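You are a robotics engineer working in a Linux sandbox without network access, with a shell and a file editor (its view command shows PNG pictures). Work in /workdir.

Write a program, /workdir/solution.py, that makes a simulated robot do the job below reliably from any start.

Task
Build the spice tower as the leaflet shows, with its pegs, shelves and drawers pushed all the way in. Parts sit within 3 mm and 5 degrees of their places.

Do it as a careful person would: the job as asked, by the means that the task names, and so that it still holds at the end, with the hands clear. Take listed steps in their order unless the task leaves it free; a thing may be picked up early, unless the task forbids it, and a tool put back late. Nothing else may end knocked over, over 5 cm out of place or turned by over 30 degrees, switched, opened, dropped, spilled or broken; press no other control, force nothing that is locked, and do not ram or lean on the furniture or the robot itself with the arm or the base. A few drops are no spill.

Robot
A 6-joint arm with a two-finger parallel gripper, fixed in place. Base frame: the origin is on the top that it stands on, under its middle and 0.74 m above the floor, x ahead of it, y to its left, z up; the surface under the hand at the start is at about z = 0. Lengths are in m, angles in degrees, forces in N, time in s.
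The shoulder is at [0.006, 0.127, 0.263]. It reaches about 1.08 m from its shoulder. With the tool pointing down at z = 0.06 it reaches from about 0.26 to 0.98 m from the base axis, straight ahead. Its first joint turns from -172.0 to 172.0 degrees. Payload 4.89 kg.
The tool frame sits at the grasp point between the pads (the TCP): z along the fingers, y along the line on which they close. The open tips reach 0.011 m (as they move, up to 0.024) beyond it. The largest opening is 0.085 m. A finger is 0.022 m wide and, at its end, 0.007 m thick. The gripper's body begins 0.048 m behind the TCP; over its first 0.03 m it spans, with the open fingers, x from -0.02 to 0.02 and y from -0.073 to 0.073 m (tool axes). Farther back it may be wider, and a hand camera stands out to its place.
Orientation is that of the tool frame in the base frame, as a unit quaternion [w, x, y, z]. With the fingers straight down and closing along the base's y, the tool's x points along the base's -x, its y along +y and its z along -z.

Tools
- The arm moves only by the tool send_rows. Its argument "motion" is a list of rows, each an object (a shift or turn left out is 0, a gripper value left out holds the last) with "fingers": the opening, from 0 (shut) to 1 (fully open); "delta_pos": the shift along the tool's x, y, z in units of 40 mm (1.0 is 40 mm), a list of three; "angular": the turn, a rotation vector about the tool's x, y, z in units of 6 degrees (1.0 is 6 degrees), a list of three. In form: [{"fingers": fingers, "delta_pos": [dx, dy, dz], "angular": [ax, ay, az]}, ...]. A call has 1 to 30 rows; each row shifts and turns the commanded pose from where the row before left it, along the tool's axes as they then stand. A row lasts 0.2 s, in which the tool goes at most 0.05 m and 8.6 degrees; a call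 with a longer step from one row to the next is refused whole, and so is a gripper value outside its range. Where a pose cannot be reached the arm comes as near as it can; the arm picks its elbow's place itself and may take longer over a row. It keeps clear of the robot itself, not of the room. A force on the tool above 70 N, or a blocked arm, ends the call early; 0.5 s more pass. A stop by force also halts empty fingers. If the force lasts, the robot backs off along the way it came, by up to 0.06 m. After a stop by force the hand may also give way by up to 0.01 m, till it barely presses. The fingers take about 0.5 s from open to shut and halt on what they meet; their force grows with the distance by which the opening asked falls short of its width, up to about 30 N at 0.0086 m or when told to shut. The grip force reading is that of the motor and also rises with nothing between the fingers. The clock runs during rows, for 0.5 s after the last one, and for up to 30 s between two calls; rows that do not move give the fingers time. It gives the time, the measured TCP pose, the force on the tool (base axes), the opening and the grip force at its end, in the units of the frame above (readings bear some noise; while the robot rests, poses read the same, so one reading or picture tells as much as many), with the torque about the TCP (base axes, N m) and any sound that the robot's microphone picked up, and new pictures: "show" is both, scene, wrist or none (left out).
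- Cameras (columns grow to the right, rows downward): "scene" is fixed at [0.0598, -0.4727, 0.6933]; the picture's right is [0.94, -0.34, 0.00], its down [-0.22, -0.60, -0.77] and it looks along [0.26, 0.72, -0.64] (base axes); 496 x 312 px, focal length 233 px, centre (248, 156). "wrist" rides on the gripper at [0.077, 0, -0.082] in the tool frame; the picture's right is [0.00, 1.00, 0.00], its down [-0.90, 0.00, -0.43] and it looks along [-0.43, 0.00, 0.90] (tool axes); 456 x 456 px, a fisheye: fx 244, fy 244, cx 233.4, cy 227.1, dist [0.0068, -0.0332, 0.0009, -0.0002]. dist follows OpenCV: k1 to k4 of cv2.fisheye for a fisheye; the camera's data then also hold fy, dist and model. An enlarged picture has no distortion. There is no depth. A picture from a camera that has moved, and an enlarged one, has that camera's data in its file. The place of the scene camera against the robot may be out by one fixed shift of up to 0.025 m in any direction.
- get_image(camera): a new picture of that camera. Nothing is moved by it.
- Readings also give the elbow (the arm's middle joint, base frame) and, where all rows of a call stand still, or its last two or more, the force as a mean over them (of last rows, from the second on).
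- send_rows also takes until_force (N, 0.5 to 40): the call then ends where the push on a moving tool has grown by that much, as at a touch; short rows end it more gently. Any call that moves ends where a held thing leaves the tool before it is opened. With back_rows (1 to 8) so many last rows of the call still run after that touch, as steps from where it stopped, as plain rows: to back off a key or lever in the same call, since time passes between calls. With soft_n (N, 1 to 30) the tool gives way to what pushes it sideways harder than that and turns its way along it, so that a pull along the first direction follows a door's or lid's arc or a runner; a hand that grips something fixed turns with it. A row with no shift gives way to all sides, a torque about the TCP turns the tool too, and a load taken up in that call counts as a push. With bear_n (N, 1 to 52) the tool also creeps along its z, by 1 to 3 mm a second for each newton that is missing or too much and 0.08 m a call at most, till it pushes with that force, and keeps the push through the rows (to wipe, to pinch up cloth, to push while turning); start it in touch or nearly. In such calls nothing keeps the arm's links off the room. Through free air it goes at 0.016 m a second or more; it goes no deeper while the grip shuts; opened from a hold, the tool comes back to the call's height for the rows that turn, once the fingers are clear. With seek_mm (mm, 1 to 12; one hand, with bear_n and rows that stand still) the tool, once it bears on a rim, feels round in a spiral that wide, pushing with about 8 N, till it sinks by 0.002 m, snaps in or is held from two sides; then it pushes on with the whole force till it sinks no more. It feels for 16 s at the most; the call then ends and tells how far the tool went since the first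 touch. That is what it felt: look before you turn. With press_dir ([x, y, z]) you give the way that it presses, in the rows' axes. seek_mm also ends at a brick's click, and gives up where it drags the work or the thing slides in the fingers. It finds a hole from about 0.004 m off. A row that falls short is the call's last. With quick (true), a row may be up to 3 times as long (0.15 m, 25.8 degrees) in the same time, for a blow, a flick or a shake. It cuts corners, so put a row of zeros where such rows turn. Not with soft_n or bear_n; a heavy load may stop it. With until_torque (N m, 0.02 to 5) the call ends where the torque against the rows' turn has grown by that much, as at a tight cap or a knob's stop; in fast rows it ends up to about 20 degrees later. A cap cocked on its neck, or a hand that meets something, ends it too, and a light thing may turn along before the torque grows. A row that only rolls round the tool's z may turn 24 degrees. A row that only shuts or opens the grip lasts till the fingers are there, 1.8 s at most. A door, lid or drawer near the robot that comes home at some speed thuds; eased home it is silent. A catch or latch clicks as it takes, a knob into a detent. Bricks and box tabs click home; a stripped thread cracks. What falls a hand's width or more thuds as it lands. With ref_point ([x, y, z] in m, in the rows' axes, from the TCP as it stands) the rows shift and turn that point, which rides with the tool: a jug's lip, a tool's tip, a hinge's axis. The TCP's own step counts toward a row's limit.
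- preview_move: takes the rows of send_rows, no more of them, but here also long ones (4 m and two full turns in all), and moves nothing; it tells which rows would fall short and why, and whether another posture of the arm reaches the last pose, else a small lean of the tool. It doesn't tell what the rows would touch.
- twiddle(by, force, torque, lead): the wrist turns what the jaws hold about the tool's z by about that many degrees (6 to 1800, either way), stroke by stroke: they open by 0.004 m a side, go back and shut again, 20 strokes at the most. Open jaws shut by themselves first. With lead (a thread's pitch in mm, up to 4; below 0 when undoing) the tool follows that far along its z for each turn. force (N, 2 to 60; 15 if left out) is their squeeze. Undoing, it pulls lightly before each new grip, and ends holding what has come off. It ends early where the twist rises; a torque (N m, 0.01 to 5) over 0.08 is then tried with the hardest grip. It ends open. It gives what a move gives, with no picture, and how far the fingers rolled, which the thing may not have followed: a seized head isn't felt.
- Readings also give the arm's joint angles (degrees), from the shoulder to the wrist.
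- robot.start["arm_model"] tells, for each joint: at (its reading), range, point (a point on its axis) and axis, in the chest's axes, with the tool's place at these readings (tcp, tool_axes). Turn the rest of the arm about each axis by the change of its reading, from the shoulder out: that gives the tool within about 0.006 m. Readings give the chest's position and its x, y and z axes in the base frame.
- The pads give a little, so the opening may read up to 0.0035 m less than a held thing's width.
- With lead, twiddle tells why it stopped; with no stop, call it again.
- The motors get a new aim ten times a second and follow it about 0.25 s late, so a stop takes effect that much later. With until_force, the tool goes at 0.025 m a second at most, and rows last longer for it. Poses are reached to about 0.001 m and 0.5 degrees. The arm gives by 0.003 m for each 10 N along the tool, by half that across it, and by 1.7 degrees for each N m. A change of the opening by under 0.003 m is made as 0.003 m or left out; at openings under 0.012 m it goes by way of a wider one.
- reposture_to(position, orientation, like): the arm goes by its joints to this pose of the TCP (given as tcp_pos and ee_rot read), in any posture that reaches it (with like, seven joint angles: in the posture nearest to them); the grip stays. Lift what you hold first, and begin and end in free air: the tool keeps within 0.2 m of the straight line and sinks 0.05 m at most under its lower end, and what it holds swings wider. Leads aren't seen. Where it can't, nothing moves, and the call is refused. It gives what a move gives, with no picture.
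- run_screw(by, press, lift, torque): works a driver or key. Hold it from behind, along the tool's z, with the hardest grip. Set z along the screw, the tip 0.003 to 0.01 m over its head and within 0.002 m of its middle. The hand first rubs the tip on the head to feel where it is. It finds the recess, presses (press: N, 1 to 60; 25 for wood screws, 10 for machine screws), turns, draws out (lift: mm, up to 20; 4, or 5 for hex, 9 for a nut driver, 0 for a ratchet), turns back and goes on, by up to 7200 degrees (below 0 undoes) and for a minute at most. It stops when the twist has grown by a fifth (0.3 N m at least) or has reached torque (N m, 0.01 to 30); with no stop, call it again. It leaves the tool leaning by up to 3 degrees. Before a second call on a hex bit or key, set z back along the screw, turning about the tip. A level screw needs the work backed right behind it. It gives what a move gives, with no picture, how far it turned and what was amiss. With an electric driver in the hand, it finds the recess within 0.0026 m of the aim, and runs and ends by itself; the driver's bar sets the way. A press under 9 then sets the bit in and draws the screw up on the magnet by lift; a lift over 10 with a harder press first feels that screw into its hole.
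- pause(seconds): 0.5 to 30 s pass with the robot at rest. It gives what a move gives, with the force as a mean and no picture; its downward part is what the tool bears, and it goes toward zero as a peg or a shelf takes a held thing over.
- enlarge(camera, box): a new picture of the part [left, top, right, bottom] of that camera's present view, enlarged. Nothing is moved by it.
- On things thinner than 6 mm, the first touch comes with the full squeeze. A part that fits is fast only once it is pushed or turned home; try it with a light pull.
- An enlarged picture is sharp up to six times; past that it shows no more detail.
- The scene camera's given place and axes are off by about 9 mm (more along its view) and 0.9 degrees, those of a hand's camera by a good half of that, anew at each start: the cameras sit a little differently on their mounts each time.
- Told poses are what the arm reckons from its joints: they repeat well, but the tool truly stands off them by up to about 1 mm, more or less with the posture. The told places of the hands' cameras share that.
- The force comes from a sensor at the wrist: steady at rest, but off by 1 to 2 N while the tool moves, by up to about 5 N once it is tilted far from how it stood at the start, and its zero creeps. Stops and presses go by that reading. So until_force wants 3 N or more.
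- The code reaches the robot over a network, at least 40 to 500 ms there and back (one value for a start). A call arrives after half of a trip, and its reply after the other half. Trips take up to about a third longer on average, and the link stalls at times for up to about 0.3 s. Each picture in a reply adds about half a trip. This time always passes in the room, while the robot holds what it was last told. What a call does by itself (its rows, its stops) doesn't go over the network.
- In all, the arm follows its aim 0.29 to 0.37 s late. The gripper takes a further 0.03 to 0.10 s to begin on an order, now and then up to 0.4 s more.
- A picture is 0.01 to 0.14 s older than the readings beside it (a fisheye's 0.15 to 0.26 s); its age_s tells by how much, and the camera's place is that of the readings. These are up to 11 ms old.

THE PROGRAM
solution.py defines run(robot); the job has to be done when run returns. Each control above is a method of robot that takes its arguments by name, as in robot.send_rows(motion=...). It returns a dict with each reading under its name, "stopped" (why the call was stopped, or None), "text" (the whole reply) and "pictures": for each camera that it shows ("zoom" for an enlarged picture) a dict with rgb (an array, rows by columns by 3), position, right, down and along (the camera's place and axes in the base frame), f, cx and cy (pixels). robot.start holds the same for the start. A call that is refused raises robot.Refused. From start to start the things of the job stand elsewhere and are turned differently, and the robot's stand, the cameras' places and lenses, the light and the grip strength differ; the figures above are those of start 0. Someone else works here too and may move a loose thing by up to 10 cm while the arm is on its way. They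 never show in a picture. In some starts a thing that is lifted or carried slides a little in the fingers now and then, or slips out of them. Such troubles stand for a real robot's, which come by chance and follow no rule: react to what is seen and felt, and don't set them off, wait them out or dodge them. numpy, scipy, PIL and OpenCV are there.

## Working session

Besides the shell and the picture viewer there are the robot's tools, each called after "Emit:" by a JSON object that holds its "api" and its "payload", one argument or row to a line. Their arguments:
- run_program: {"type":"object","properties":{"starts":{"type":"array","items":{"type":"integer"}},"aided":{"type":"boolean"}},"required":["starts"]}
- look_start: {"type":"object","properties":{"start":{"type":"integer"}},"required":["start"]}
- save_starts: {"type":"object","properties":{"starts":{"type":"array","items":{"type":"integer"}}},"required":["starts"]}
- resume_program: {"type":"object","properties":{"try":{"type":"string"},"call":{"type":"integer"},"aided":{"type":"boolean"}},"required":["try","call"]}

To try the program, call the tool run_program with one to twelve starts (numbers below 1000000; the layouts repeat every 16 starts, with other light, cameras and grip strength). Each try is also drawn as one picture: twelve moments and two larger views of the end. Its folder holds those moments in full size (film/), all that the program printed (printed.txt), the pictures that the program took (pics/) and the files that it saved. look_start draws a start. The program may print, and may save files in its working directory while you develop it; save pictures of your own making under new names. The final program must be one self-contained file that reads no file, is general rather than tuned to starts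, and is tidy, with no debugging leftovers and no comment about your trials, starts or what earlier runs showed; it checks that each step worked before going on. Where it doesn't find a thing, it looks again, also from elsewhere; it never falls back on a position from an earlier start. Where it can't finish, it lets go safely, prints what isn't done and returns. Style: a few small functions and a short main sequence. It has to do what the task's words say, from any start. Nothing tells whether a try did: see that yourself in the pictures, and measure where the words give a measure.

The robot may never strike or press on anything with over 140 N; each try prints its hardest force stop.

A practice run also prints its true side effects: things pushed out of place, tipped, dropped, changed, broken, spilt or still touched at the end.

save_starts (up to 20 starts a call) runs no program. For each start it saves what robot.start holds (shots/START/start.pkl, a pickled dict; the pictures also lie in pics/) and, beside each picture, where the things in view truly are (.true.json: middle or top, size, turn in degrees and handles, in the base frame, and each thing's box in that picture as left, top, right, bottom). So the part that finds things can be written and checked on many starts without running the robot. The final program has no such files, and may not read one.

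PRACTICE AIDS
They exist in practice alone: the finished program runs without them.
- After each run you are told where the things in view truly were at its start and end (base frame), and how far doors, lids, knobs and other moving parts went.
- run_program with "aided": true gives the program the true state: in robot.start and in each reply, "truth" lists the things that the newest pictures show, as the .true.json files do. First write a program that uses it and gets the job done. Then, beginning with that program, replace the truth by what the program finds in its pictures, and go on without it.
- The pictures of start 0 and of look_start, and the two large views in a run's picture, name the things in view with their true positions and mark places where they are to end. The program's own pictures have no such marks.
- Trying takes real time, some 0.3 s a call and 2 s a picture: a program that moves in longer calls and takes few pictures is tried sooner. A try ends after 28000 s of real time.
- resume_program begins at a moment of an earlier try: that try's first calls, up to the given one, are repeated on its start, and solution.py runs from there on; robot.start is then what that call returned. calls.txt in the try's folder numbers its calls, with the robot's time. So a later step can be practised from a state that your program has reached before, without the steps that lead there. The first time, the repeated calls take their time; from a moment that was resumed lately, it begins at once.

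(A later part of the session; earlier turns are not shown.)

```bash
cd /workdir && cat src/a_geometry.py src/b_hand.py src/c_parts.py
```

```text
"""Builds the spice tower: base, sides, top, pegs, shelves and drawers, in the leaflet's order.

Lengths are in mm and angles in degrees; a pose is a 4 x 4 matrix. Every thing is a union of
convex pieces. That one model serves to find it in the pictures, to measure it on the table and
in the hand, and to keep the arm clear of it.
"""
import itertools
from contextlib import suppress
from copy import copy
from dataclasses import dataclass, field, replace
from functools import lru_cache

import cv2
import numpy as np
from numpy.linalg import inv, norm
from scipy.optimize import least_squares
from scipy.spatial import ConvexHull
from scipy.spatial.transform import Rotation


class Setback(Exception):
    """A step did not work out and has to be looked at again. The graver it is, the sooner the step is given up."""

    def __init__(self, text, gravity=1):
        super().__init__(text)
        self.gravity = gravity


# ---------------------------------------------------------------- geometry

def shift(x=0.0, y=0.0, z=0.0):
    pose = np.eye(4)
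    pose[:3, 3] = x, y, z
    return pose


def step(change):
    """The pose that a shift and a rotation vector, six numbers, stand for."""
    pose = shift(*change[:3])
    pose[:3, :3] = cv2.Rodrigues(np.radians(np.array(change[3:], float)))[0]
    return pose


def turn(x=0.0, y=0.0, z=0.0):
    return step([0, 0, 0, x, y, z])


def between(start, end):
    """The six numbers that lead from one pose to another, in the axes of the first."""
    change = inv(start) @ end
    return np.r_[change[:3, 3], Rotation.from_matrix(change[:3, :3]).as_rotvec(degrees=True)]


def apply(pose, points):
    return np.asarray(points, float) @ pose[:3, :3].T + pose[:3, 3]


def unit(vectors):
    return vectors / (norm(vectors, axis=-1, keepdims=True) + 1e-12)


def outside(values, low, high):
    """How far the values lie beyond these bounds."""
    return values - np.minimum(np.maximum(values, low), high)


def heading(pose):
    return np.degrees(np.arctan2(pose[1, 0] - pose[0, 1], pose[0, 0] + pose[1, 1]))


def tilt(pose):
    return np.degrees(np.arccos(min(pose[2, 2], 1)))


def swung(pose, point, rotation):
    """The pose turned about the point by a rotation vector."""
    return shift(*point) @ turn(*rotation) @ shift(*-point) @ pose


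def levelled(pose):
    """The pose set flat on the table."""
    return shift(*pose[:2, 3]) @ turn(z=heading(pose))


def box(*spans):
    """Corners of a box. A span is a half width or a tuple of coordinates."""
    spans = [span if isinstance(span, tuple) else (-span, span) for span in spans]
    return np.array(list(itertools.product(*spans)), float)


def drum(*rings, sides=12):
    """Corners of a body of revolution about z, given as (radius, height) rings."""
    angles = np.arange(sides) * 2 * np.pi / sides
    return np.vstack([np.c_[r * np.cos(angles), r * np.sin(angles), np.full(sides, z)] for r, z in rings])


def hull(*corners):
    return np.vstack(corners)


def pair(*pieces):
    """The pieces together with their copies mirrored in x."""
    return [piece * [side, 1, 1] for piece in pieces for side in (1, -1)]


class Shape:
    """A union of convex pieces, with points and their directions along its true edges."""

    def __init__(self, pieces, spacing):
        hulls = [ConvexHull(piece) for piece in pieces]
        self.pieces, self.bounds = pieces, [(piece.min(0)[:, None], piece.max(0)[:, None]) for piece in pieces]
        self.planes = [np.unique(h.equations.round(6), axis=0) for h in hulls]
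        self.corners = np.vstack(pieces)
        self.low, self.high = self.corners.min(0), self.corners.max(0)
        self.middle, self.radius = (self.low + self.high) / 2, norm(self.high - self.low) / 2
        points, ways = [], []
        for piece, h in zip(pieces, hulls):
            for face, corner in itertools.product(range(len(h.simplices)), range(3)):
                other = h.neighbors[face, corner]
                if other > face and h.equations[face, :3] @ h.equations[other, :3] < 0.9999:
                    a, b = piece[np.delete(h.simplices[face], corner)]
                    count = max(1, round(norm(b - a) / spacing))
                    points += [a + (b - a) * (k + 0.5) / count for k in range(count)]
                    ways += [unit(b - a)] * count
        points, ways = np.array(points), np.array(ways)
        across = unit(np.cross(ways, [0.27, 0.53, 0.8]))
        ring = [points + 0.1 * (np.cos(a) * across + np.sin(a) * np.cross(ways, across))
                for a in np.arange(24) * np.pi / 12 + 0.01]
        filled = (self.distance(np.vstack(ring)) < 1e-4).reshape(24, -1).mean(0)
        true_edge = (abs(filled - 0.5) > 0.06) & (filled < 0.95)
        self.points, self.ways = points[true_edge], ways[true_edge]

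    def distance(self, points):
        """How far the points are outside, at least; negative inside."""
        nearest, columns = np.inf, np.ascontiguousarray(points.T)
        for (low, high), planes in zip(self.bounds, self.planes):
            by_planes = (planes[:, :3] @ columns + planes[:, 3:]).max(0)
            by_box = norm(outside(columns, low, high), axis=0)
            nearest = np.minimum(nearest, np.where(by_box > 0, np.maximum(by_planes, by_box), by_planes))
        return nearest

    def foot(self, pose):
        return apply(pose, self.corners)[:, 2].min()

    def set_on(self, pose, height):
        """The pose moved up or down till its lowest point is at the height."""
        return shift(z=height - self.foot(pose)) @ pose

    def hides(self, points, eye, grow):
        """Which of the points the shape, grown by a margin, hides from the eye."""
        def cuts(planes, some):
            slope = planes[:, :3] @ (eye - points[some]).T + 1e-9
            share = (grow - planes[:, :3] @ points[some].T - planes[:, 3:]) / slope
            return np.where(slope < 0, share, 0).max(0, initial=0) < np.where(slope > 0, share, 1).min(0, initial=1)

        hidden = cuts(np.c_[np.vstack([np.eye(3), -np.eye(3)]), np.r_[-self.high, self.low]], slice(None))
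        if hidden.any():
            hidden[hidden] = np.any([cuts(planes, hidden) for planes in self.planes], axis=0)
        return hidden


# ---------------------------------------------------------------- the robot's build

DOWN = turn(y=180)
LENS = shift(77, 0, -82) @ turn(y=-25.5)
SHOULDER = np.array([60.0, 0.0, 263.0])
UPPER_ARM, FOREARM, WRIST_OFFSET, WRIST_LINK, TOOL_LENGTH = 425, 392, 134, 100, 242
JOINT_RANGES = np.array([[-165, 165], [-45, 105], [14, 155], [-60, 265], [20, 160], [-172, 172]])
LEEWAY = 7    # how far a joint may pass the range that is planned with


def fingertips(width):
    """How far the tips reach beyond the TCP at this opening."""
    return 11 + 0.922 * (np.sqrt(57 ** 2 - (width / 2 - 5) ** 2) - 42.9)


@lru_cache(maxsize=None)
def hand_shape(width, with_camera=True):
    tip, pad = fingertips(width), width / 2
    knuckle = (55 + width * 0.085, -63 - width * 0.28)
    finger = [box((pad, pad + 7), 11, (tip - 37.5, tip)),
              hull(box((pad + 7, pad + 13), 7.5, (tip - 6,)), box((pad + 7, pad + 14), 7.5, (tip - 38,))),
              hull(box((pad + 2, pad + 14), 7.5, (tip - 38,)), box((pad + 2, pad + 32), 7.5, (tip - 57, tip - 46))),
              hull(box((pad + 2, pad + 13), 19.5, (tip - 50, tip - 39)), box((7, 19), 19.5, (-83, -71))),
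              hull(box((pad + 19, pad + 32), 13.5, (tip - 57, tip - 46)),
                   box((knuckle[0] - 8, knuckle[0] + 8), 13.5, (knuckle[1] - 8, knuckle[1] + 8)))]
    body = [hull(box(20, 14, (-52,)), box(20, 38, (-80, -62))), drum((38, -72), (38, -145)), box((-60, -36), 24, (-175, -105))]
    camera = [hull(box((36,), 8, (-140, -120)), box((76,), 8, (-112, -96))), apply(LENS, box(16, 16, (-32, -5)))]
    return Shape([piece[:, [1, 0, 2]] for piece in pair(*finger)] + body + camera * with_camera, 6)


def pad_shape(width):
    """The faces that the bright plates behind the pads' rubber turn to the camera."""
    tip = fingertips(width)
    face = box((width / 2 + 1.3, width / 2 + 6.5), (11.1, 11.3), (tip - 37, tip - 2.9))
    return Shape([piece[:, [1, 0, 2]] for piece in pair(face)], 1)


def joints_for(pose, slack=0):
    """The joint angles that put the TCP at the pose, or None if they are out of range by more than the slack."""
    along = pose[:3, 2]
    wrist = pose[:3, 3] - TOOL_LENGTH * along - SHOULDER
    if norm(wrist[:2]) < WRIST_OFFSET + 40 - slack:
        return None
    pan = np.arctan2(wrist[1], wrist[0]) - np.arcsin(WRIST_OFFSET / norm(wrist[:2]))
    outward, sideways = np.array([np.cos(pan), np.sin(pan), 0]), np.array([-np.sin(pan), np.cos(pan), 0])
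    link = unit(np.cross(along, sideways))
    far, high = (wrist - WRIST_LINK * link) @ outward, wrist[2] - WRIST_LINK * link[2]
    cosine = (far ** 2 + high ** 2 - UPPER_ARM ** 2 - FOREARM ** 2) / (2 * UPPER_ARM * FOREARM)
    elbow = np.arccos(np.clip(cosine, -1, 1))
    lift = np.arctan2(far, high) - np.arctan2(FOREARM * np.sin(elbow), UPPER_ARM + FOREARM * np.cos(elbow))
    joints = np.degrees([pan, lift, elbow, lift + elbow - np.arctan2(-link[2], link @ outward),
                         np.arccos(np.clip(along @ sideways, -1, 1)),
                         np.arctan2(pose[:3, 0] @ np.cross(link, along), -pose[:3, 0] @ link)])
    return joints if abs(outside(joints, *JOINT_RANGES.T)).max() <= slack else None


def arm_frames(joints):
    """The frames of upper arm, forearm, wrist and tool at these joint angles."""
    upper = shift(*SHOULDER) @ turn(z=joints[0]) @ turn(y=joints[1])
    fore = upper @ shift(z=UPPER_ARM) @ turn(y=joints[2])
    wrist = fore @ shift(z=FOREARM) @ turn(y=-joints[3])
    tool = wrist @ shift(WRIST_LINK, WRIST_OFFSET) @ turn(x=90 - joints[4]) @ DOWN @ shift(z=TOOL_LENGTH)
    return upper, fore, wrist, tool @ turn(z=joints[5])


ARM_RODS = [(0, (0, 90, 0), (0, 160, 0), 93), (0, (0, 138, 0), (0, 138, 400), 72),    # frame, ends, radius to keep free
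            (1, (0, 27, 0), (0, 147, 0), 78), (1, (0, 7, 0), (0, 7, 390), 62), (2, (0, -13, 0), (0, 27, 0), 69),
            (2, (0, 27, 0), (0, 127, 0), 62), (2, (-10, 134, 0), (110, 134, 0), 62), (3, (0, 0, -262), (0, 0, -160), 59)]
ARM_BALLS = [(frame, np.linspace(start, end, 2 + int(norm(np.subtract(end, start)) / 30)), radius)
             for frame, start, end, radius in ARM_RODS]


# ---------------------------------------------------------------- the kit

@dataclass(eq=False)
class Grip:
    pose: np.ndarray         # the tool in the part's frame
    width: float
    opening: float
    final: bool = False      # the part can be fitted with it; the others only serve to lay it anew
    swivels: bool = False    # the part has to hang upright from it, or it turns between the pads


@dataclass(eq=False)
class Kind:
    shape: Shape
    paint: dict                                 # points on and around it, by their tint
    lies: tuple = (shift(),)                    # the turns by which it may lie; it is only laid in the first four
    grips: list = field(default_factory=list)   # the best first
    entry: tuple = (0, 0, 0)                    # its way from the mouth of its seat to its place
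    lift: float = 0                             # how much higher than its place it is carried in
    pushed: float = 0                           # how much of that way may be left to a push
    pushes: list = field(default_factory=list)  # grips that only touch it, to push it home
    drops: tuple = ((0, 0, 0),)                 # the heights, and tilts about the tool's x and y, to let it go at
    floors: tuple = (0, 8)                      # the heights of what it may lie on


@dataclass(eq=False)
class Thing:
    name: str
    kind: Kind
    pose: np.ndarray
    lost: bool = False                         # it is no longer at this pose
    tries: list = field(default_factory=list)  # the grips that were tried on it, each with where it lay

    @property
    def middle(self):
        return apply(self.pose, self.kind.shape.middle)


def grips(spot, width, bite, leans, flips=(0,), play=10, final=True, swivels=False):
    """Grips that close along the y of spot, which lies bite deep between the pads.

    Unleaned, the tool comes down the z of spot; unflipped, its camera is towards -x.
    """
    return [Grip(spot @ turn(y=lean) @ turn(z=flip) @ DOWN @ shift(z=bite - fingertips(width)),
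                 width, width + play, final, swivels) for lean in leans for flip in flips]


def pushes(spot, width, postures):
    """Ways to push along the x of spot with the leading corners of the fingertips, by lean and flip."""
    return [Grip(spot @ turn(y=lean) @ turn(z=flip) @ DOWN @ shift(-11 if flip else 11, 0, -fingertips(width)), width, width)
            for lean, flip in postures]


def plate(x, y, z, slot):
    """A plate with the two slots for the sides."""
    return [box(x, (-y, -slot), z), box(x, (slot, y), z), box(26.9, slot, z), *pair(box((39.1, x), slot, z))]


ALONG_X = turn(z=90)
BOTH = (0, 180)
FROM_THE_FRONT = ((-38, 0), (-50, 0), (-62, 180))

BASE = Kind(Shape(plate(61.8, 57.8, (0.4, 25.5), 25.5), 3),
            {'brown': box((-51, -15, 15, 51), (-46, -15, 15, 46), (25.5,))},
            grips=grips(shift(z=26) @ ALONG_X, 54, 6, [0], BOTH, play=4))

SIDE = Kind(Shape([box((-6, 2), 43, (0, 164)), *[box((2, 6), 43, z) for z in ((0, 49), (58, 107), (116, 164))],
                   hull(box(6, 25, (-14.5, 0)), box(4, 23, (-17,))),
                   box(6, 16, (164, 173.6)), box(6, (5.4, 16), (173.6, 184)), box(6, (-16, -5.4), (173.6, 184)),
                   hull(box(6, 16, (184, 195)), box(4, 12, (200,)))], 3),
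            {'brown': hull(box((-2,), 43, (10, 35, 70, 95, 130, 155)), box(6, 25, (25, 82, 140)))},
            tuple(turn(x=90) @ turn(z=roll) for roll in (0, 180, 90, -90, 30, -30, 150, -150, 60, -60, 120, -120)),
            [grip for lean in (-45, -55, -35, -65, -75) for edge in BOTH
             for grip in grips(turn(z=edge) @ shift(0, -24, 144) @ ALONG_X, 12, 17.5, [lean])]
            + grips(shift(z=186) @ ALONG_X, 12, 9, (45, -45, 60, -60, 30, -30, 75, -75), BOTH, play=8)
            + [grip for x, z, lean in ((3.8, 175, 45), (5.5, 172, 30), (1.5, 177, 60)) for face in BOTH
               for grip in grips(turn(z=face) @ shift(x, 0, z), 32, 0, [lean], BOTH, 14, swivels=True)]
            + [grip for z, width, lean in ((180, 32, 90), (180, 32, 75), (180, 32, 105), (-12, 50, 100)) for face in BOTH
               for grip in grips(turn(z=face) @ shift(11 * abs(np.cos(np.radians(lean))) - 4, 0, z), width, 0, [lean], BOTH, 14, False)],
            entry=(0, 0, -17), floors=(0, 8, 24))

TOP = Kind(Shape(plate(58, 52, (0, 9.3), 16.6) + [drum((6, 9.3), (6, 22)), drum((6, 21), (11, 24), (11, 34), (7, 38))], 3),
           {'brown': box((-48, -20, 20, 48), (-42, -25, 25, 42), (0, 9.3))}, (shift(), turn(x=148), turn(y=151)),
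           [grip for lean in (0, -15, 15) for yaw in (0, 15, -15)
            for grip in grips(shift(z=29) @ turn(z=yaw), 22, 13, [lean], BOTH, play=20)]
           + [grip for yaw in range(0, 360, 45) for grip in grips(shift(z=29) @ turn(z=yaw), 22, 10, [-30], BOTH, 20, False)]
           + [grip for yaw, edge in ((0, 58), (90, 52), (180, 58), (270, 52))
              for grip in grips(turn(z=yaw) @ shift(edge, 0, 4.6) @ turn(y=90) @ ALONG_X, 9.3, 14, (0, 25, -25), BOTH, 20, False)],
           entry=(0, 0, -36), drops=((0, 0, 0), (0, 28, 0), (0, -28, 0)))

ALL_LEANS = range(-180, 180, 15)
PEG = Kind(Shape([box((-18.4, -4.3), 6.8, (0.5, 17.6)), hull(box((-4.3, 12), 5, (0, 9)), box((19,), 3.3, (2, 7)))], 1.5),
           {'black': hull(box((-15, -8), 3, (0.5, 17.6)), box((0, 5, 10), 2, (0, 9)), box((-15, -8), 6.8, (4, 13)),
                          box((0, 5, 10), 5, (4.5,)), box((19,), 1, (4.5,)))},
           (shift(), turn(x=90), turn(x=-90), turn(y=-90), turn(x=180), turn(y=24) @ turn(x=180)),
           [grip for x, z, bite, lean in ((-17, 9, 6, 0), (-17, 11, 4, -15), (-15, 11, 3, -30), (-14, 12, 3, -45))
            for grip in grips(shift(x, 0, z), 14, bite, [lean], BOTH, play=12)]
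           + grips(shift(0, 0, 4.5) @ ALONG_X, 38, -0.5, ALL_LEANS, BOTH, play=10, final=False)
           + [grip for bite in (1, -3.5) for roll, width in ((0, 14), (90, 18))
              for grip in grips(shift(-11.5, 0, 9) @ turn(x=roll), width, bite, ALL_LEANS, BOTH, play=10, final=False)],
           entry=(23, 0, 0), lift=1.5, pushed=12, pushes=pushes(shift(-19, 0, 5.5), 0, itertools.product((-10, -25, 0), BOTH)),
           drops=tuple(itertools.product((0, 3.5, 7), (0,), (0, 15, -15))))

SHELF = Kind(Shape([box(33.8, (-45.8, -38), 3.8), hull(box(30.5, (-38, 42), 3.8), box(28.7, (46,), 2))], 3),
             {'pale': box((-22, 0, 22), (-28, 0, 20, 38), 3.8), 'brown': box((-27, -9, 9, 27), (-42,), 3.8)}, (shift(),),
             grips(shift(0, -39, 0) @ ALONG_X, 68, 7, [-30, -20], play=12) + grips(shift(0, -37, 2) @ ALONG_X, 68, 1, [-22], play=12)
             + [grip for bite in (2.5, -0.5) for y, width in ((-10, 61.4), (12, 61.4), (-36, 68), (32, 61.4))
                for grip in grips(shift(0, y, 0) @ ALONG_X, width, bite, (0, 20, -20, 40, -40), BOTH, play=10, final=False)],
             entry=(0, 84, 0), lift=0.5, pushed=42, pushes=pushes(shift(y=-46) @ ALONG_X, 26, FROM_THE_FRONT), floors=(0, 8, 20))

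KNOB = shift(z=16) @ turn(x=-90)
DRAWER = Kind(Shape([box(33.6, (-36.5, -28.8), (0.3, 47.5)), *pair(box((22.9, 26.1), (-28.8, 48.5), (0.3, 44.4))),
                     box(22.9, (-28.8, 48.5), (0.3, 4.5)), hull(box(26.1, (48.5,), (0.3, 44.4)), box(24, (53.8,), (2, 42.2))),
                     apply(KNOB, drum((4, -47.3), (4, -36.5))), apply(KNOB, drum((8, -52.7), (8, -47.3)))], 3),
              {}, (shift(), turn(x=-90), turn(y=90), turn(y=-90), turn(y=180)),
              grips(shift(0, -34, 34) @ ALONG_X, 68, 12, [-35, -25], play=8)
              + grips(shift(0, -33, 34) @ ALONG_X, 68, 12, [0, -15, 15, 30], BOTH, play=8, final=False)
              + grips(shift(0, -33, 38), 8, 8, [0, -20, 20, -35, 35, -47, 47], BOTH, play=14, final=False)
              + grips(shift(0, 30, 32) @ ALONG_X, 53, 12, [0, 20, 35, -20], BOTH, play=12, final=False)
              + [grip for x, y, width in ((0, 42, 53), (24.5, 36, 3.3), (-24.5, 36, 3.3), (24.5, -12, 3.3), (-24.5, -12, 3.3))
                 for grip in grips(shift(x, y, 37) @ ALONG_X, width, 6, [38, -38], BOTH, play=12, final=False)]
              + [grip for roll, reach, width in ((0, 10, 68), (90, 20, 47.5), (-90, 20, 47.5), (180, 10, 68))
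                 for grip in grips(shift(0, -33, 24) @ turn(y=roll) @ shift(z=reach) @ ALONG_X, width, 8,
                                   [-45, -30, -60, 0, -90], BOTH, play=12, final=False)],
              entry=(0, 83, 0), lift=1.5, pushed=36, pushes=pushes(shift(0, -37, 18) @ ALONG_X, 26, FROM_THE_FRONT))

FRONT = hull(box((-28, -14, 0, 14, 28), (-33,), (0.3, 47.5)), box((-26, -16, 16, 26), (-36.5,), (8, 20)), box(33.6, (-33,), (8, 24, 40)))
DRAWERS = {colour: replace(DRAWER, paint={colour: FRONT}) for colour in ('green', 'yellow', 'blue')}

SHEET = shift(0, -96, 2) @ turn(x=-30)
LEAFLET = Kind(Shape([apply(SHEET, box(210, (0, 3), (0, 302))), box(204, (-92, 95), (0, 2)),
                      *pair(hull(box((120, 122), (-90, 86), (2,)), box((120, 122), (22,), (200,))))], 10),
               {'white': apply(SHEET, hull(box(203, (0,), (8, 100, 200, 294)), box((-120, -40, 40, 120), (0,), (6, 296)))),
                'pale': hull(box((-200, -100, 0, 100, 200), (-112,), (0,)), box(228, (-90,), (0,)),
                             apply(SHEET, box(225, (0,), (100, 200)))),
                'brown': apply(SHEET, hull(box((130, 178), (0,), (42, 98)), box((-150,), (0,), (195,))))},
               grips=grips(SHEET @ shift(0, 1.5, 290), 3, 15, [0, -20, 20], BOTH, play=34), floors=(0,))

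SLAB = box(125, 122.5, (0, 8))
GROUND = Shape([box(123, 120.5, (-40, 8))], 20)    # a board with the table under it
RACKS = {'panel board': Shape([box(x, (y - 15, y + 15), (8, 24)) for x in ((-72, -54), (34, 52)) for y in (40, 92)], 8),
         'drawer board': Shape(pair(box((35, 75), (54, 63), (8, 20)), box((35, 75), (90, 100), (8, 20))), 8)}
BOARDS = {name: Kind(Shape([SLAB, *rack.pieces], 8), {}) for name, rack in RACKS.items()}
PACKED_BOARDS = {
    'panel board': Kind(Shape([SLAB] + [box((-91, 73), (y - 6, y + 6), (8, 94)) for y in (40, 92)], 8),
                        {'white': hull(box(117, (-110, -80, -50, -20, 10, 66, 115), (8,)), box((-80, -40, 0, 40, 80), (-115, 0, 115), (8,))),
                         'brown': box((-80, -50, -20, 10, 40, 65), (40, 92), (94,))}, floors=(0,)),
    'drawer board': Kind(Shape([SLAB, *pair(box((24, 86), (27, 119), (20, 28)))]
                               + [piece + (x, -63, 8) for piece in DRAWER.shape.pieces[:5] for x in (-89, -1)], 8),
                         {'white': hull(box(105, (20, 50, 80, 110), (8,)), box((0,), (30, 60, 90, 115), (8,)), box((50, 80, 115), (-115, -60, 0), (8,))),
                          'pale': box((-72, -38, 38, 72), (50, 80, 108), (28,))},
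                         floors=(0,))}

ON_BOARD = {    # the parts that come on each board, and the spots of those that are held by its rack or tray
    'panel board': (('top', None), ('side', (-9, 40, 51)), ('side', (-9, 92, 51)), ('peg', None), ('peg', None)),
    'drawer board': (('shelf', (-55, 73, 24)), ('shelf', (55, 73, 24)),
                     ('blue drawer', (-89, -63, 32)), ('green drawer', (-1, -63, 32)), ('yellow drawer', None))}

FORECOURT = Shape([box(60, (-215, -58), (0, 70))], 10)    # the room before the base through which the lowest drawer goes in

STAND = Kind(Shape([box((-135, 155), (-220, 155), (0, 100)), box((-135, -65), (-210, -140), (100, 1200))], 100), {})

PLAN = [('side', SIDE, shift(-33, 0, 26)), ('side', SIDE, shift(33, 0, 26) @ turn(z=180)),
        ('top', TOP, shift(z=190)),
        ('peg', PEG, shift(-35, 0, 200)), ('peg', PEG, shift(35, 0, 200) @ turn(z=180)),
        ('shelf', SHELF, shift(0, -5, 79)), ('shelf', SHELF, shift(0, -5, 137)),
        *[(f'{colour} drawer', DRAWERS[colour], shift(0, -14, z)) for colour, z in zip(DRAWERS, (26, 83, 141))]]


@lru_cache(maxsize=None)
def assembly(count):
    """The base with so many parts of the plan in their places, as one kind of thing."""
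    parts = [(BASE, shift())] + [(kind, place) for _, kind, place in PLAN[:count]]
    return Kind(Shape([apply(place, piece) for kind, place in parts for piece in kind.shape.pieces], 3),
                {'brown': np.vstack([apply(place, kind.paint['brown']) for kind, place in parts[:4]])}, floors=(0,))


class Tower:
    """The base, and the parts that are in it with their poses against it."""

    def __init__(self, base):
        self.base, self.parts = base, {}
        self.done = 0    # so many steps of the plan have been seen to be done

    def stand_at(self, pose):
        self.base.pose = pose
        for thing, place in self.parts.items():
            thing.pose = pose @ place

    def add(self, thing):
        self.parts[thing] = inv(self.base.pose) @ thing.pose
```

```bash
cd /workdir && cat src/g_plan.py src/i_job.py
```

```text
# ---------------------------------------------------------------- choosing grips and places

STEEPEST = -0.35    # things are taken up and laid down with the tool pointing down by at least this much


def room(arm, thing, stations):
    """The least clearance over tool poses and openings; it gives up at the first that has none."""
    gap = np.inf
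    for pose, width in stations:
        gap = min(gap, -np.inf if joints_for(pose) is None else arm.clearance(pose, width, ignore=thing))
        if gap <= 0:
            break
    return gap


def lifting(thing, pose, grip):
    """The poses through which a thing is lifted. If it swivels in the grip, it is first reared up on its far end."""
    shape, poses = thing.kind.shape, [pose]
    if grip.swivels:
        pads, axis = (pose @ grip.pose)[:3, 3], unit(np.cross(pose[:3, 2], (0, 0, 1)))
        poses = [shape.set_on(swung(pose, pads, axis * angle), shape.foot(pose) + angle / 20)
                 for angle in np.linspace(0, max(tilt(pose) - 20, 0), 16)]
    return poses + [shift(z=25) @ poses[-1]]


def room_to_take(arm, thing, pose, grip):
    """The clearance for taking the thing up, or laying it down, at this pose."""
    tool = pose @ grip.pose
    if tool[2, 2] > STEEPEST or room(arm, thing, [(tool, grip.opening)]) <= 0:
        return -np.inf
    poses = lifting(thing, pose, grip)
    return room(arm, thing, [(tool @ shift(z=-back), grip.opening) for back in (0, 30, 60)]
                + [(lifted @ grip.pose, grip.width) for lifted in poses[:-1:3] + poses[-1:]])


def short_of(kind, seat, left):
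    """The pose of a part that has so far left to go to its seat."""
    return seat @ shift(*-left * unit(np.array(kind.entry, float)))


def room_to_fit(arm, thing, seat, grip, run_up=40):
    """The clearance for putting the thing into its seat, and how much is then left to push."""
    kind, length, seat = thing.kind, norm(thing.kind.entry), shift(z=thing.kind.lift) @ seat
    for left in np.linspace(0.65, 1, 4) * kind.pushed if kind.pushed else [0]:
        tool = short_of(kind, seat, left) @ grip.pose
        gap = room(arm, thing, [(tool @ shift(z=-back), grip.opening) for back in (0, 30, 60)]
                   + [(short_of(kind, seat, far) @ grip.pose, grip.width) for far in (left, length, length + run_up)])
        if gap > 0:
            break
    return gap, left


def choose_push(arm, thing, seat):
    """A way to push the part into its seat for which the hand has room, if there is one."""
    for push in thing.kind.pushes:
        if room(arm, thing, [(short_of(thing.kind, seat, far) @ push.pose, push.width) for far in (4, 70)]) > 0:
            return push


def obstacles(arm, thing, height):
    """The shapes and poses of what a thing at this height has to keep off; above a board, only its rack counts."""
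    return [(RACKS[other.name] if other.name in BOARDS and height > 4 else other.kind.shape, other.pose)
            for other in arm.known(thing) if other.name not in BOARDS or height < 19] \
        + [(FORECOURT, other.pose) for other in arm.things if other.kind is BASE and thing.name.endswith('drawer')]


def free_space(arm, thing, pose):
    """How far the thing, at this pose, is from all others."""
    own = thing.kind.shape
    return min(min(shape.distance(apply(inv(place) @ pose, own.points)).min(),
                   norm(outside(apply(inv(pose) @ place, shape.points), own.low, own.high), axis=1).min())
               for shape, place in obstacles(arm, thing, own.foot(pose)))


def fitting_grips(arm, thing, seat):
    """The grips with which the thing can be put into its seat; those that take a stretched arm come last."""
    start = short_of(thing.kind, seat, norm(thing.kind.entry) + 40)
    return sorted((grip for grip in thing.kind.grips if grip.final and room_to_fit(arm, thing, seat, grip)[0] > 0),
                  key=lambda grip: joints_for(start @ grip.pose, LEEWAY)[2] < 36)


def taking_grips(arm, thing, pose, candidates):
    return (grip for grip in candidates if room_to_take(arm, thing, pose, grip) > 0)


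def untried(thing, pose, candidates):
    """Those of the grips that have not come to nothing twice on the thing at this pose."""
    here = [grip for grip, place in thing.tries if norm(between(place, pose)) < 8]
    return [grip for grip in candidates if here.count(grip) < 2]


def choose_part(arm, loose, seat):
    """Which of these like parts to take for the seat, the grips that fit there, and one that takes it as it lies."""
    fitting = fitting_grips(arm, loose[0], seat)
    for thing in loose:
        for grip in taking_grips(arm, thing, thing.pose, untried(thing, thing.pose, fitting)):
            return thing, fitting, grip
    return loose[0], fitting, None


def inland(arm, spots):
    """How far the spots lie within the part of the table that the things of the job span."""
    corners = np.vstack([apply(thing.pose, thing.kind.shape.corners) for thing in arm.known() if thing.kind is not STAND])
    rim = ConvexHull(corners[corners[:, 2] < 10, :2]).equations
    return -(spots[..., :2] @ rim[:, :2].T + rim[:, 2]).max(-1)


def spare_spots(arm, thing):
    """Roomy spots on the boards and on the table between the things of the job, near to the thing if possible."""
    boards = [other.pose for other in arm.things if other.name in BOARDS]
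    spots = np.vstack([apply(board, box(tuple(range(-400, 401, 25)), tuple(range(-300, 301, 25)), (0,))) for board in boards])
    spots = spots[inland(arm, spots) > 45]
    spots[:, 2] = 8 * np.any([(abs(apply(inv(board), spots)[:, :2]) < 92).all(1) for board in boards], axis=0)
    merits = -norm(spots - thing.middle, axis=1) / 25
    for height in (0, 8):
        level = spots[:, 2] == height
        gaps = [shape.distance(apply(inv(place), spots[level] + (0, 0, 5))) for shape, place in obstacles(arm, thing, height)]
        merits[level] += np.min(gaps, axis=0).clip(max=thing.kind.shape.radius + 45)
    for _ in range(8):
        spot = spots[merits.argmax()]
        merits[norm(spots - spot, axis=1) < 70] = -np.inf
        yield spot


def spare_poses(arm, thing):
    """Poses in which the thing could be laid, at the spare spots or about where it is; roomy and near ones first."""
    shape = thing.kind.shape
    spots = [*spare_spots(arm, thing), (*thing.middle[:2], shape.foot(thing.pose))]
    stands = [shift(*spot) @ turn(z=yaw) for spot in spots for yaw in range(0, 360, 30)]
    poses = [stand @ lying(shape, lie, 0) for lie in thing.kind.lies[:4] for stand in stands]
    if thing.kind is SIDE:
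        board = next(other.pose for other in arm.things if other.name == 'panel board')
        poses = [board @ shift(x, y) @ turn(z=yaw + way) @ lying(shape, lie, 24) for lie in SIDE.lies[2:4] for way in BOTH
                 for x, y in ((-10, 66), (-30, 80), (10, 80)) for yaw in (0, 15, -15, 30, -30, 45, -45)] + poses
    spaces = [(min(free_space(arm, thing, pose), 40), norm(apply(pose, shape.middle) - thing.middle), pose) for pose in poses]
    return [pose for space, _, pose in sorted(spaces, key=lambda entry: entry[1] / 12 - entry[0]) if space > 4]


def lettings_go(arm, thing, poses, candidates):
    """Grips, each with a pose in which it can let the thing go so that it settles in one of these poses."""
    shape = thing.kind.shape
    for (lift, *tilts), grip in itertools.product(thing.kind.drops, candidates):
        swing = swung(shift(), shape.middle, grip.pose[:3, :2] @ tilts)
        for pose in poses:
            if (pose @ swing @ grip.pose)[2, 2] < STEEPEST:
                tilted = shape.set_on(pose @ swing, shape.foot(pose) + lift)
                if hand_shape(round(grip.width)).foot(tilted @ grip.pose) > shape.foot(pose) + 1 \
                        and room_to_take(arm, thing, tilted, grip) > 0.7:
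                    yield grip, tilted


def takers(arm, thing):
    """All grips that take the thing as it lies, the most upright first."""
    firm = untried(thing, thing.pose, [grip for grip in thing.kind.grips if not grip.swivels])
    return sorted(taking_grips(arm, thing, thing.pose, firm), key=lambda grip: round((thing.pose @ grip.pose)[2, 2], 1))


def regrip_plan(arm, thing, candidates, fitting):
    """One of the grips and a pose to let the part go in, on the shortest way to a fitting grip; None if there is none."""
    poses, useful = spare_poses(arm, thing), fitting
    for _ in range(3 if candidates else 0):
        goals = [pose for pose in poses if any(taking_grips(arm, thing, shift(z=-0.7) @ pose, untried(thing, pose, useful)))]
        for plan in lettings_go(arm, thing, goals, candidates):
            return plan
        useful = [grip for grip in thing.kind.grips if any(lettings_go(arm, thing, goals, [grip]))]


def shove_merit(arm, thing, way):
    """How good a push by this shift would be: the thing should stay clear of the others and become easy to take."""
    gaps = [free_space(arm, thing, shift(*way * share + (0, 0, 1)) @ thing.pose) for share in (0.25, 0.5, 0.75, 1)]
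    merit = 2 * min(inland(arm, thing.middle + way), 20) + RANDOM.normal(0, 5)
    if min(gaps) < 0.5:
        return merit + 5 * np.minimum(gaps, 2).sum() - norm(way) - 50
    return merit + min(gaps[-1], 40) + 50 * any(taking_grips(arm, thing, shift(*way) @ thing.pose, thing.kind.grips[::3]))


def shove_plan(arm, thing):
    """Where the shut fingers begin and end a push that takes the thing into the open; None if they have no room."""
    shape, hand = thing.kind.shape, hand_shape(0)
    ways = [turn(z=yaw)[:3, 0] * far for yaw in range(0, 360, 15) for far in (25, 60)]
    for way in sorted(ways, key=lambda way: -shove_merit(arm, thing, way))[:24]:
        frame = shift(*thing.middle) @ turn(z=np.degrees(np.arctan2(way[1], way[0])))
        outline = apply(inv(frame) @ thing.pose, shape.points)
        outline = outline[abs(outline[:, 1]) < 12]
        rear = outline[outline[:, 0] < outline[:, 0].min() + 8]
        for height, cant, lean, roll in itertools.product((rear[:, 2].min() + 2, rear[:, 2].max() - 3), (0, 25, -25, 45, -45),
                                                          (0, -25, 25, -45), (90, -90, 0, 180)):
            posture = turn(x=cant) @ turn(y=lean) @ turn(z=roll) @ DOWN @ shift(z=-fingertips(0))
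            tools = [frame @ hand.set_on(shift(rear[:, 0].min() + far) @ posture, height) for far in np.linspace(-16, norm(way) - 8, 4)]
            if room(arm, None, [(tools[0] @ shift(z=-back), 0) for back in (0, 30, 60)]) > 0 \
                    and room(arm, thing, [(tool, 0) for tool in (*tools, tools[-1] @ shift(z=-60))]) > 0:
                return tools[0], tools[-1]


def staged(arm, things):
    """A stand-in for the arm that has to keep clear of these things."""
    stage = copy(arm)
    stage.things = things
    return stage


def rehearse(arm, site):
    """Whether the arm has room to fit every part, with the tower at this site."""
    stage = staged(arm, [replace(thing, pose=site if thing.kind is BASE else thing.pose) for thing in arm.things])
    left = list(stage.things)
    for name, kind, place in PLAN:
        thing, fitting, grip = choose_part(stage, [thing for thing in left if thing.name == name], site @ place)
        racked = kind is SIDE and abs(thing.pose[2, 1]) > 0.9
        if not fitting or (racked and not grip) or (kind.pushed and not choose_push(stage, thing, site @ place)):
            return False
        left.remove(thing)
        thing.pose = site @ place
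    return True


def workable(arm, site, slack):
    """Whether the tower can be built at this site, even if it stands a little off."""
    return all(rehearse(arm, site @ step(np.multiply(slack, (x, y, 0, 0, 0, z))))
               for x, y, z in ((0, 0, 0), (2, 2, 1), (-2, 2, -1), (2, -2, -1), (-2, -2, 1)))


def choose_site(arm, base):
    """A grip for the base and a site between the boards at which the tower can be built."""
    first, second = (thing.pose[:3, 3] for thing in arm.things if thing.name in BOARDS)
    gap = shift(*(first + second)[:2] / 2) @ turn(z=np.degrees(np.arctan2(*(second - first)[1::-1])))
    for yaw, x, y in sorted(itertools.product(range(-180, 180, 20), (0, -30, 30), (-20, 20, -60, 60)),
                            key=lambda site: abs(site[0]) + abs(site[1]) + abs(site[2]) / 2):
        site = gap @ shift(x, y) @ turn(z=yaw - 90)
        if free_space(arm, base, site) > 15 and workable(arm, site, 5):
            for grip in taking_grips(arm, base, site, taking_grips(arm, base, base.pose, BASE.grips)):
                return grip, site
    raise Setback('there is no site at which the arm can build the tower')


def hinders(arm, leaflet, pose):
    """Whether the leaflet, at this pose, is in the way of the arm's shoulder while the hand is over the boards."""
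    stage = staged(arm, [replace(thing, pose=pose) if thing is leaflet else thing for thing in arm.things])
    spots = [apply(thing.pose, spot) for thing in arm.things if thing.name in BOARDS for spot in box(70, 100, (400,))]
    tools = [shift(*spot) @ turn(z=np.degrees(np.arctan2(spot[1], spot[0]))) @ DOWN for spot in spots]
    return any(stage.clearance(tool) < 0 for tool in tools if arm.clearance(tool, ignore=leaflet) > 0)


# ---------------------------------------------------------------- the job

class Job:
    """The steps of the job. Each may be begun again after a setback."""

    def __init__(self, robot):
        self.arm = Arm(robot)
        self.eyes = Eyes(self.arm)
        self.tower = self.leaflet = self.leaflet_home = None
        self.fitted = {}    # the part that was put in at each step of the plan

    def persist(self, action, *arguments, patience=12):
        """Begins the action again after each setback, as long as the patience lasts."""
        while patience > 0:
            try:
                self.arm.recover()
                if self.arm.load:
                    self.put_back()
                return action(*arguments)
            except (Setback, self.arm.robot.Refused) as setback:
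                print(f'Setback: {setback}.')
                patience -= getattr(setback, 'gravity', 1)
        raise Setback('the step is given up')

    def put_back(self):
        """Lays the load down where it was taken, or else where the hand can."""
        arm, thing = self.arm, self.arm.load
        grip = replace(arm.grip, pose=inv(arm.hold))
        poses = (pose for pose in [thing.pose, *spare_poses(arm, thing)] if room_to_take(arm, thing, pose, grip) > -0.5)
        lay_down(arm, self.eyes, next(poses, thing.pose))
        thing.lost = True

    def discover(self, name, kind, pictures, centre, reach):
        matches = recognise(kind, pictures, centre, reach, self.arm.things)
        if not matches or matches[0][0] < PLAIN:
            raise Setback(f'the {name} is not to be seen')
        self.arm.things.append(Thing(name, kind, matches[0][1]))
        return self.arm.things[-1]

    def survey(self):
        """Finds the base, the leaflet and the boards from high up, and with them how the camera sits."""
        arm, eyes = self.arm, self.eyes
        del arm.things[1:]
        arm.slide(shift(z=470 - arm.aim[2, 3]) @ arm.aim, 200)
        sweep, over = [], []
        for azimuth in np.array([15, -15, -45]) + RANDOM.uniform(-5, 5):
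            arm.travel(turn(z=azimuth) @ shift(620, 0, 470) @ DOWN)
            sweep.append(eyes.picture())
        calibrate_on_table(eyes.camera, sweep)
        calibrate_on_pads(eyes.camera, sweep)
        base = self.discover('base', BASE, sweep, (450, -100), 750)
        azimuth = max(np.degrees(np.arctan2(base.middle[1], base.middle[0])), -52)
        for roll in np.array([-105, 0, 105]) + RANDOM.uniform(-10, 10):
            arm.travel(turn(z=azimuth) @ shift(min(norm(base.middle[:2]), 680), 0, 470) @ turn(z=roll) @ DOWN)
            over.append(eyes.picture())
        self.leaflet = self.discover('leaflet', LEAFLET, over, base.middle, 520)
        for name, kind in PACKED_BOARDS.items():
            board = self.discover(name, kind, over, base.middle, 520)
            board.pose = levelled(board.pose)
        self.tower = Tower(base)
        self.calibrate()

    def calibrate(self):
        base = self.tower.base
        pictures = self.eyes.views(base.middle, 100, 250, 4, (35, 22, 48))
        base.pose, misfit = calibrate_on_base(self.eyes.camera, pictures, base.pose)
        if len(pictures) < 2 or misfit > 4:
            raise Setback('the pictures of the base do not agree')

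    def move_leaflet(self, pose):
        arm, leaflet = self.arm, self.leaflet
        grip = next(taking_grips(arm, leaflet, pose, taking_grips(arm, leaflet, leaflet.pose, LEAFLET.grips)), None)
        if grip is None:
            raise Setback('there is no way to take the leaflet')
        take(arm, self.eyes, leaflet, grip)
        if self.leaflet_home is None:
            self.leaflet_home = levelled(leaflet.pose)
        lay_down(arm, self.eyes, pose)

    def clear_leaflet(self):
        """Stands the leaflet a little aside if the arm's shoulder would touch it."""
        if self.leaflet.lost:
            self.eyes.find(self.leaflet)
        pose = levelled(self.leaflet.pose)
        if hinders(self.arm, self.leaflet, pose):
            places = (pose @ shift(way * far) for far in range(80, 240, 20) for way in (1, -1))
            self.move_leaflet(next((place for place in places if not hinders(self.arm, self.leaflet, place @ shift(y=20))), pose))
            self.calibrate()

    def return_leaflet(self):
        for _ in range(3 * (self.leaflet_home is not None)):
            self.eyes.find(self.leaflet)
            if norm(between(self.leaflet_home, self.leaflet.pose)) < 20:
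                return
            self.move_leaflet(self.leaflet_home)

    def find_parts(self, board):
        """Finds the parts that came on a board."""
        arm, eyes = self.arm, self.eyes
        pictures = eyes.wide_views(board.middle)
        board.pose = levelled(fit(board.kind.shape, board.pose, np.diag([25, 25, 0.3, 0.01, 0.01, 2]), pictures).pose)
        arm.things = [thing for thing in arm.things if thing.name not in dict(ON_BOARD[board.name])]
        for name, spot in ON_BOARD[board.name]:
            part = Thing(name, next(kind for other, kind, _ in PLAN if other == name), board.pose, lost=True)
            places = [apply(board.pose, spot)] if spot else eyes.leads(part, board.middle, pictures)
            if not any(eyes.spot(part, place) for place in places):
                eyes.find(part)
            arm.things.append(part)
        board.kind = BOARDS[board.name]

    def set_base(self):
        """Leaves the base where the tower can be built, moving it there if need be."""
        arm, eyes, base = self.arm, self.eyes, self.tower.base
        for _ in range(3):
            eyes.find(base)
            eyes.find_front(base)
            eyes.confirm(base)
            if workable(arm, base.pose, 3):
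                return
            grip, site = choose_site(arm, base)
            take(arm, eyes, base, grip)
            lay_down(arm, eyes, site)
        raise Setback('the base does not stand where the tower can be built')

    def lay_anew(self, thing, fitting, stage):
        """Moves or turns a part so that it comes nearer to being taken for fitting. False if there is no way."""
        plan = regrip_plan(stage, thing, takers(self.arm, thing), fitting)
        if plan:
            take(self.arm, self.eyes, thing, plan[0])
            lay_down(self.arm, self.eyes, plan[1])
            thing.lost = True
        return bool(plan)

    def push_out(self, thing):
        """Pushes a part that cannot be taken into the open. False if there is no way."""
        plan, thing.lost = shove_plan(self.arm, thing), True
        if plan:
            shove(self.arm, *plan)
            self.arm.mistrust(thing.middle + (plan[1] - plan[0])[:3, 3], thing.kind.shape.radius)
        return bool(plan)

    def clear_forecourt(self, but):
        """Lays the loose drawers elsewhere that are in the way in front of the tower."""
        for thing in self.arm.known(but, *self.tower.parts):
            if thing.name.endswith('drawer') and collide(FORECOURT, self.tower.base.pose, thing.kind.shape, thing.pose):
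                if not self.lay_anew(thing, thing.kind.grips, self.arm):
                    self.push_out(thing)

    def find_lost(self):
        if any(thing.lost for thing in (self.tower.base, *self.tower.parts)):
            if self.tower.parts:
                self.eyes.find_tower(self.tower)
            else:
                self.set_base()
        for thing in self.arm.things:
            if thing.lost:
                self.eyes.find(thing)

    def lay_out(self):
        """Readies the small parts while the tower is not yet in the hand's way."""
        arm, site = self.arm, self.tower.base.pose
        stage = staged(arm, arm.things + [Thing('tower', assembly(3), site)])
        for thing in arm.things * 3:
            self.find_lost()
            fitting = [grip for name, _, place in PLAN[3:] if name == thing.name for grip in fitting_grips(stage, thing, site @ place)]
            if fitting and not any(taking_grips(stage, thing, thing.pose, fitting if thing.kind is PEG else thing.kind.grips)):
                self.lay_anew(thing, fitting, stage)

    def fetch(self, name, place):
        """Takes a part of that name in a grip with which it can be fitted, laying it anew if need be."""
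        arm, eyes = self.arm, self.eyes
        loose = [thing for thing in arm.things if thing.name == name and thing not in self.tower.parts]
        for _ in range(5):
            self.find_lost()
            thing, fitting, grip = choose_part(arm, loose, self.tower.base.pose @ place)
            if grip:
                take(arm, eyes, thing, grip)
                return thing
            if not fitting:
                self.clear_forecourt(thing)
            elif not any(self.lay_anew(thing, fitting, arm) for thing in loose) and not any(map(self.push_out, loose)):
                break
        raise Setback(f'the {name} cannot be taken the right way')

    def fit_part(self, number):
        """Does one step of the plan, and sees that the part is home."""
        arm, eyes, tower = self.arm, self.eyes, self.tower
        name, kind, place = PLAN[number]
        self.find_lost()
        if self.fitted.get(number) not in tower.parts:
            self.fitted[number] = self.fetch(name, place)
            insert(arm, eyes, tower, place)
            if kind.pushed:
                push_home(arm, eyes, tower, self.fitted[number], place)
        thing = self.fitted[number]
        for allowed in (1.2, 1.6, 2.2):
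            eyes.inspect(tower, thing)
            if shortfall(tower, thing, place) < (2.5 if kind.entry[2] else allowed):
                tower.done = max(tower.done, number + 1)
                return
            if kind.pushed:
                push_home(arm, eyes, tower, thing, place)
        raise Setback(f'the {name} is not all the way in')

    def withdraw(self):
        """Takes the hand clear; what it still holds is first set down right below."""
        arm = self.arm
        arm.recover()
        if arm.load:
            ease(arm, [shift(z=-arm.load.kind.shape.foot(arm.aim @ arm.hold)) @ arm.aim], speed=25)
            let_go(arm, arm.grip.opening)
        arm.travel(raised(arm.aim, 420))


def run(robot):
    job = Job(robot)
    try:
        job.persist(job.survey)
        job.persist(job.clear_leaflet)
        for board in [thing for thing in job.arm.things if thing.name in BOARDS]:
            job.persist(job.find_parts, board)
        job.persist(job.set_base)
        job.persist(job.lay_out)
        for number in range(len(PLAN)):
            job.persist(job.fit_part, number)
        for number in (9, 8, 7, 4, 3):
            job.persist(job.fit_part, number)
        print('The tower is built.')
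    except Setback:
        print('Not done:', ', '.join(name for name, _, _ in PLAN[job.tower.done if job.tower else 0:]) or 'the last check')
    with suppress(Setback):
        job.persist(job.return_leaflet, patience=6)
    with suppress(Setback):
        job.withdraw()
```

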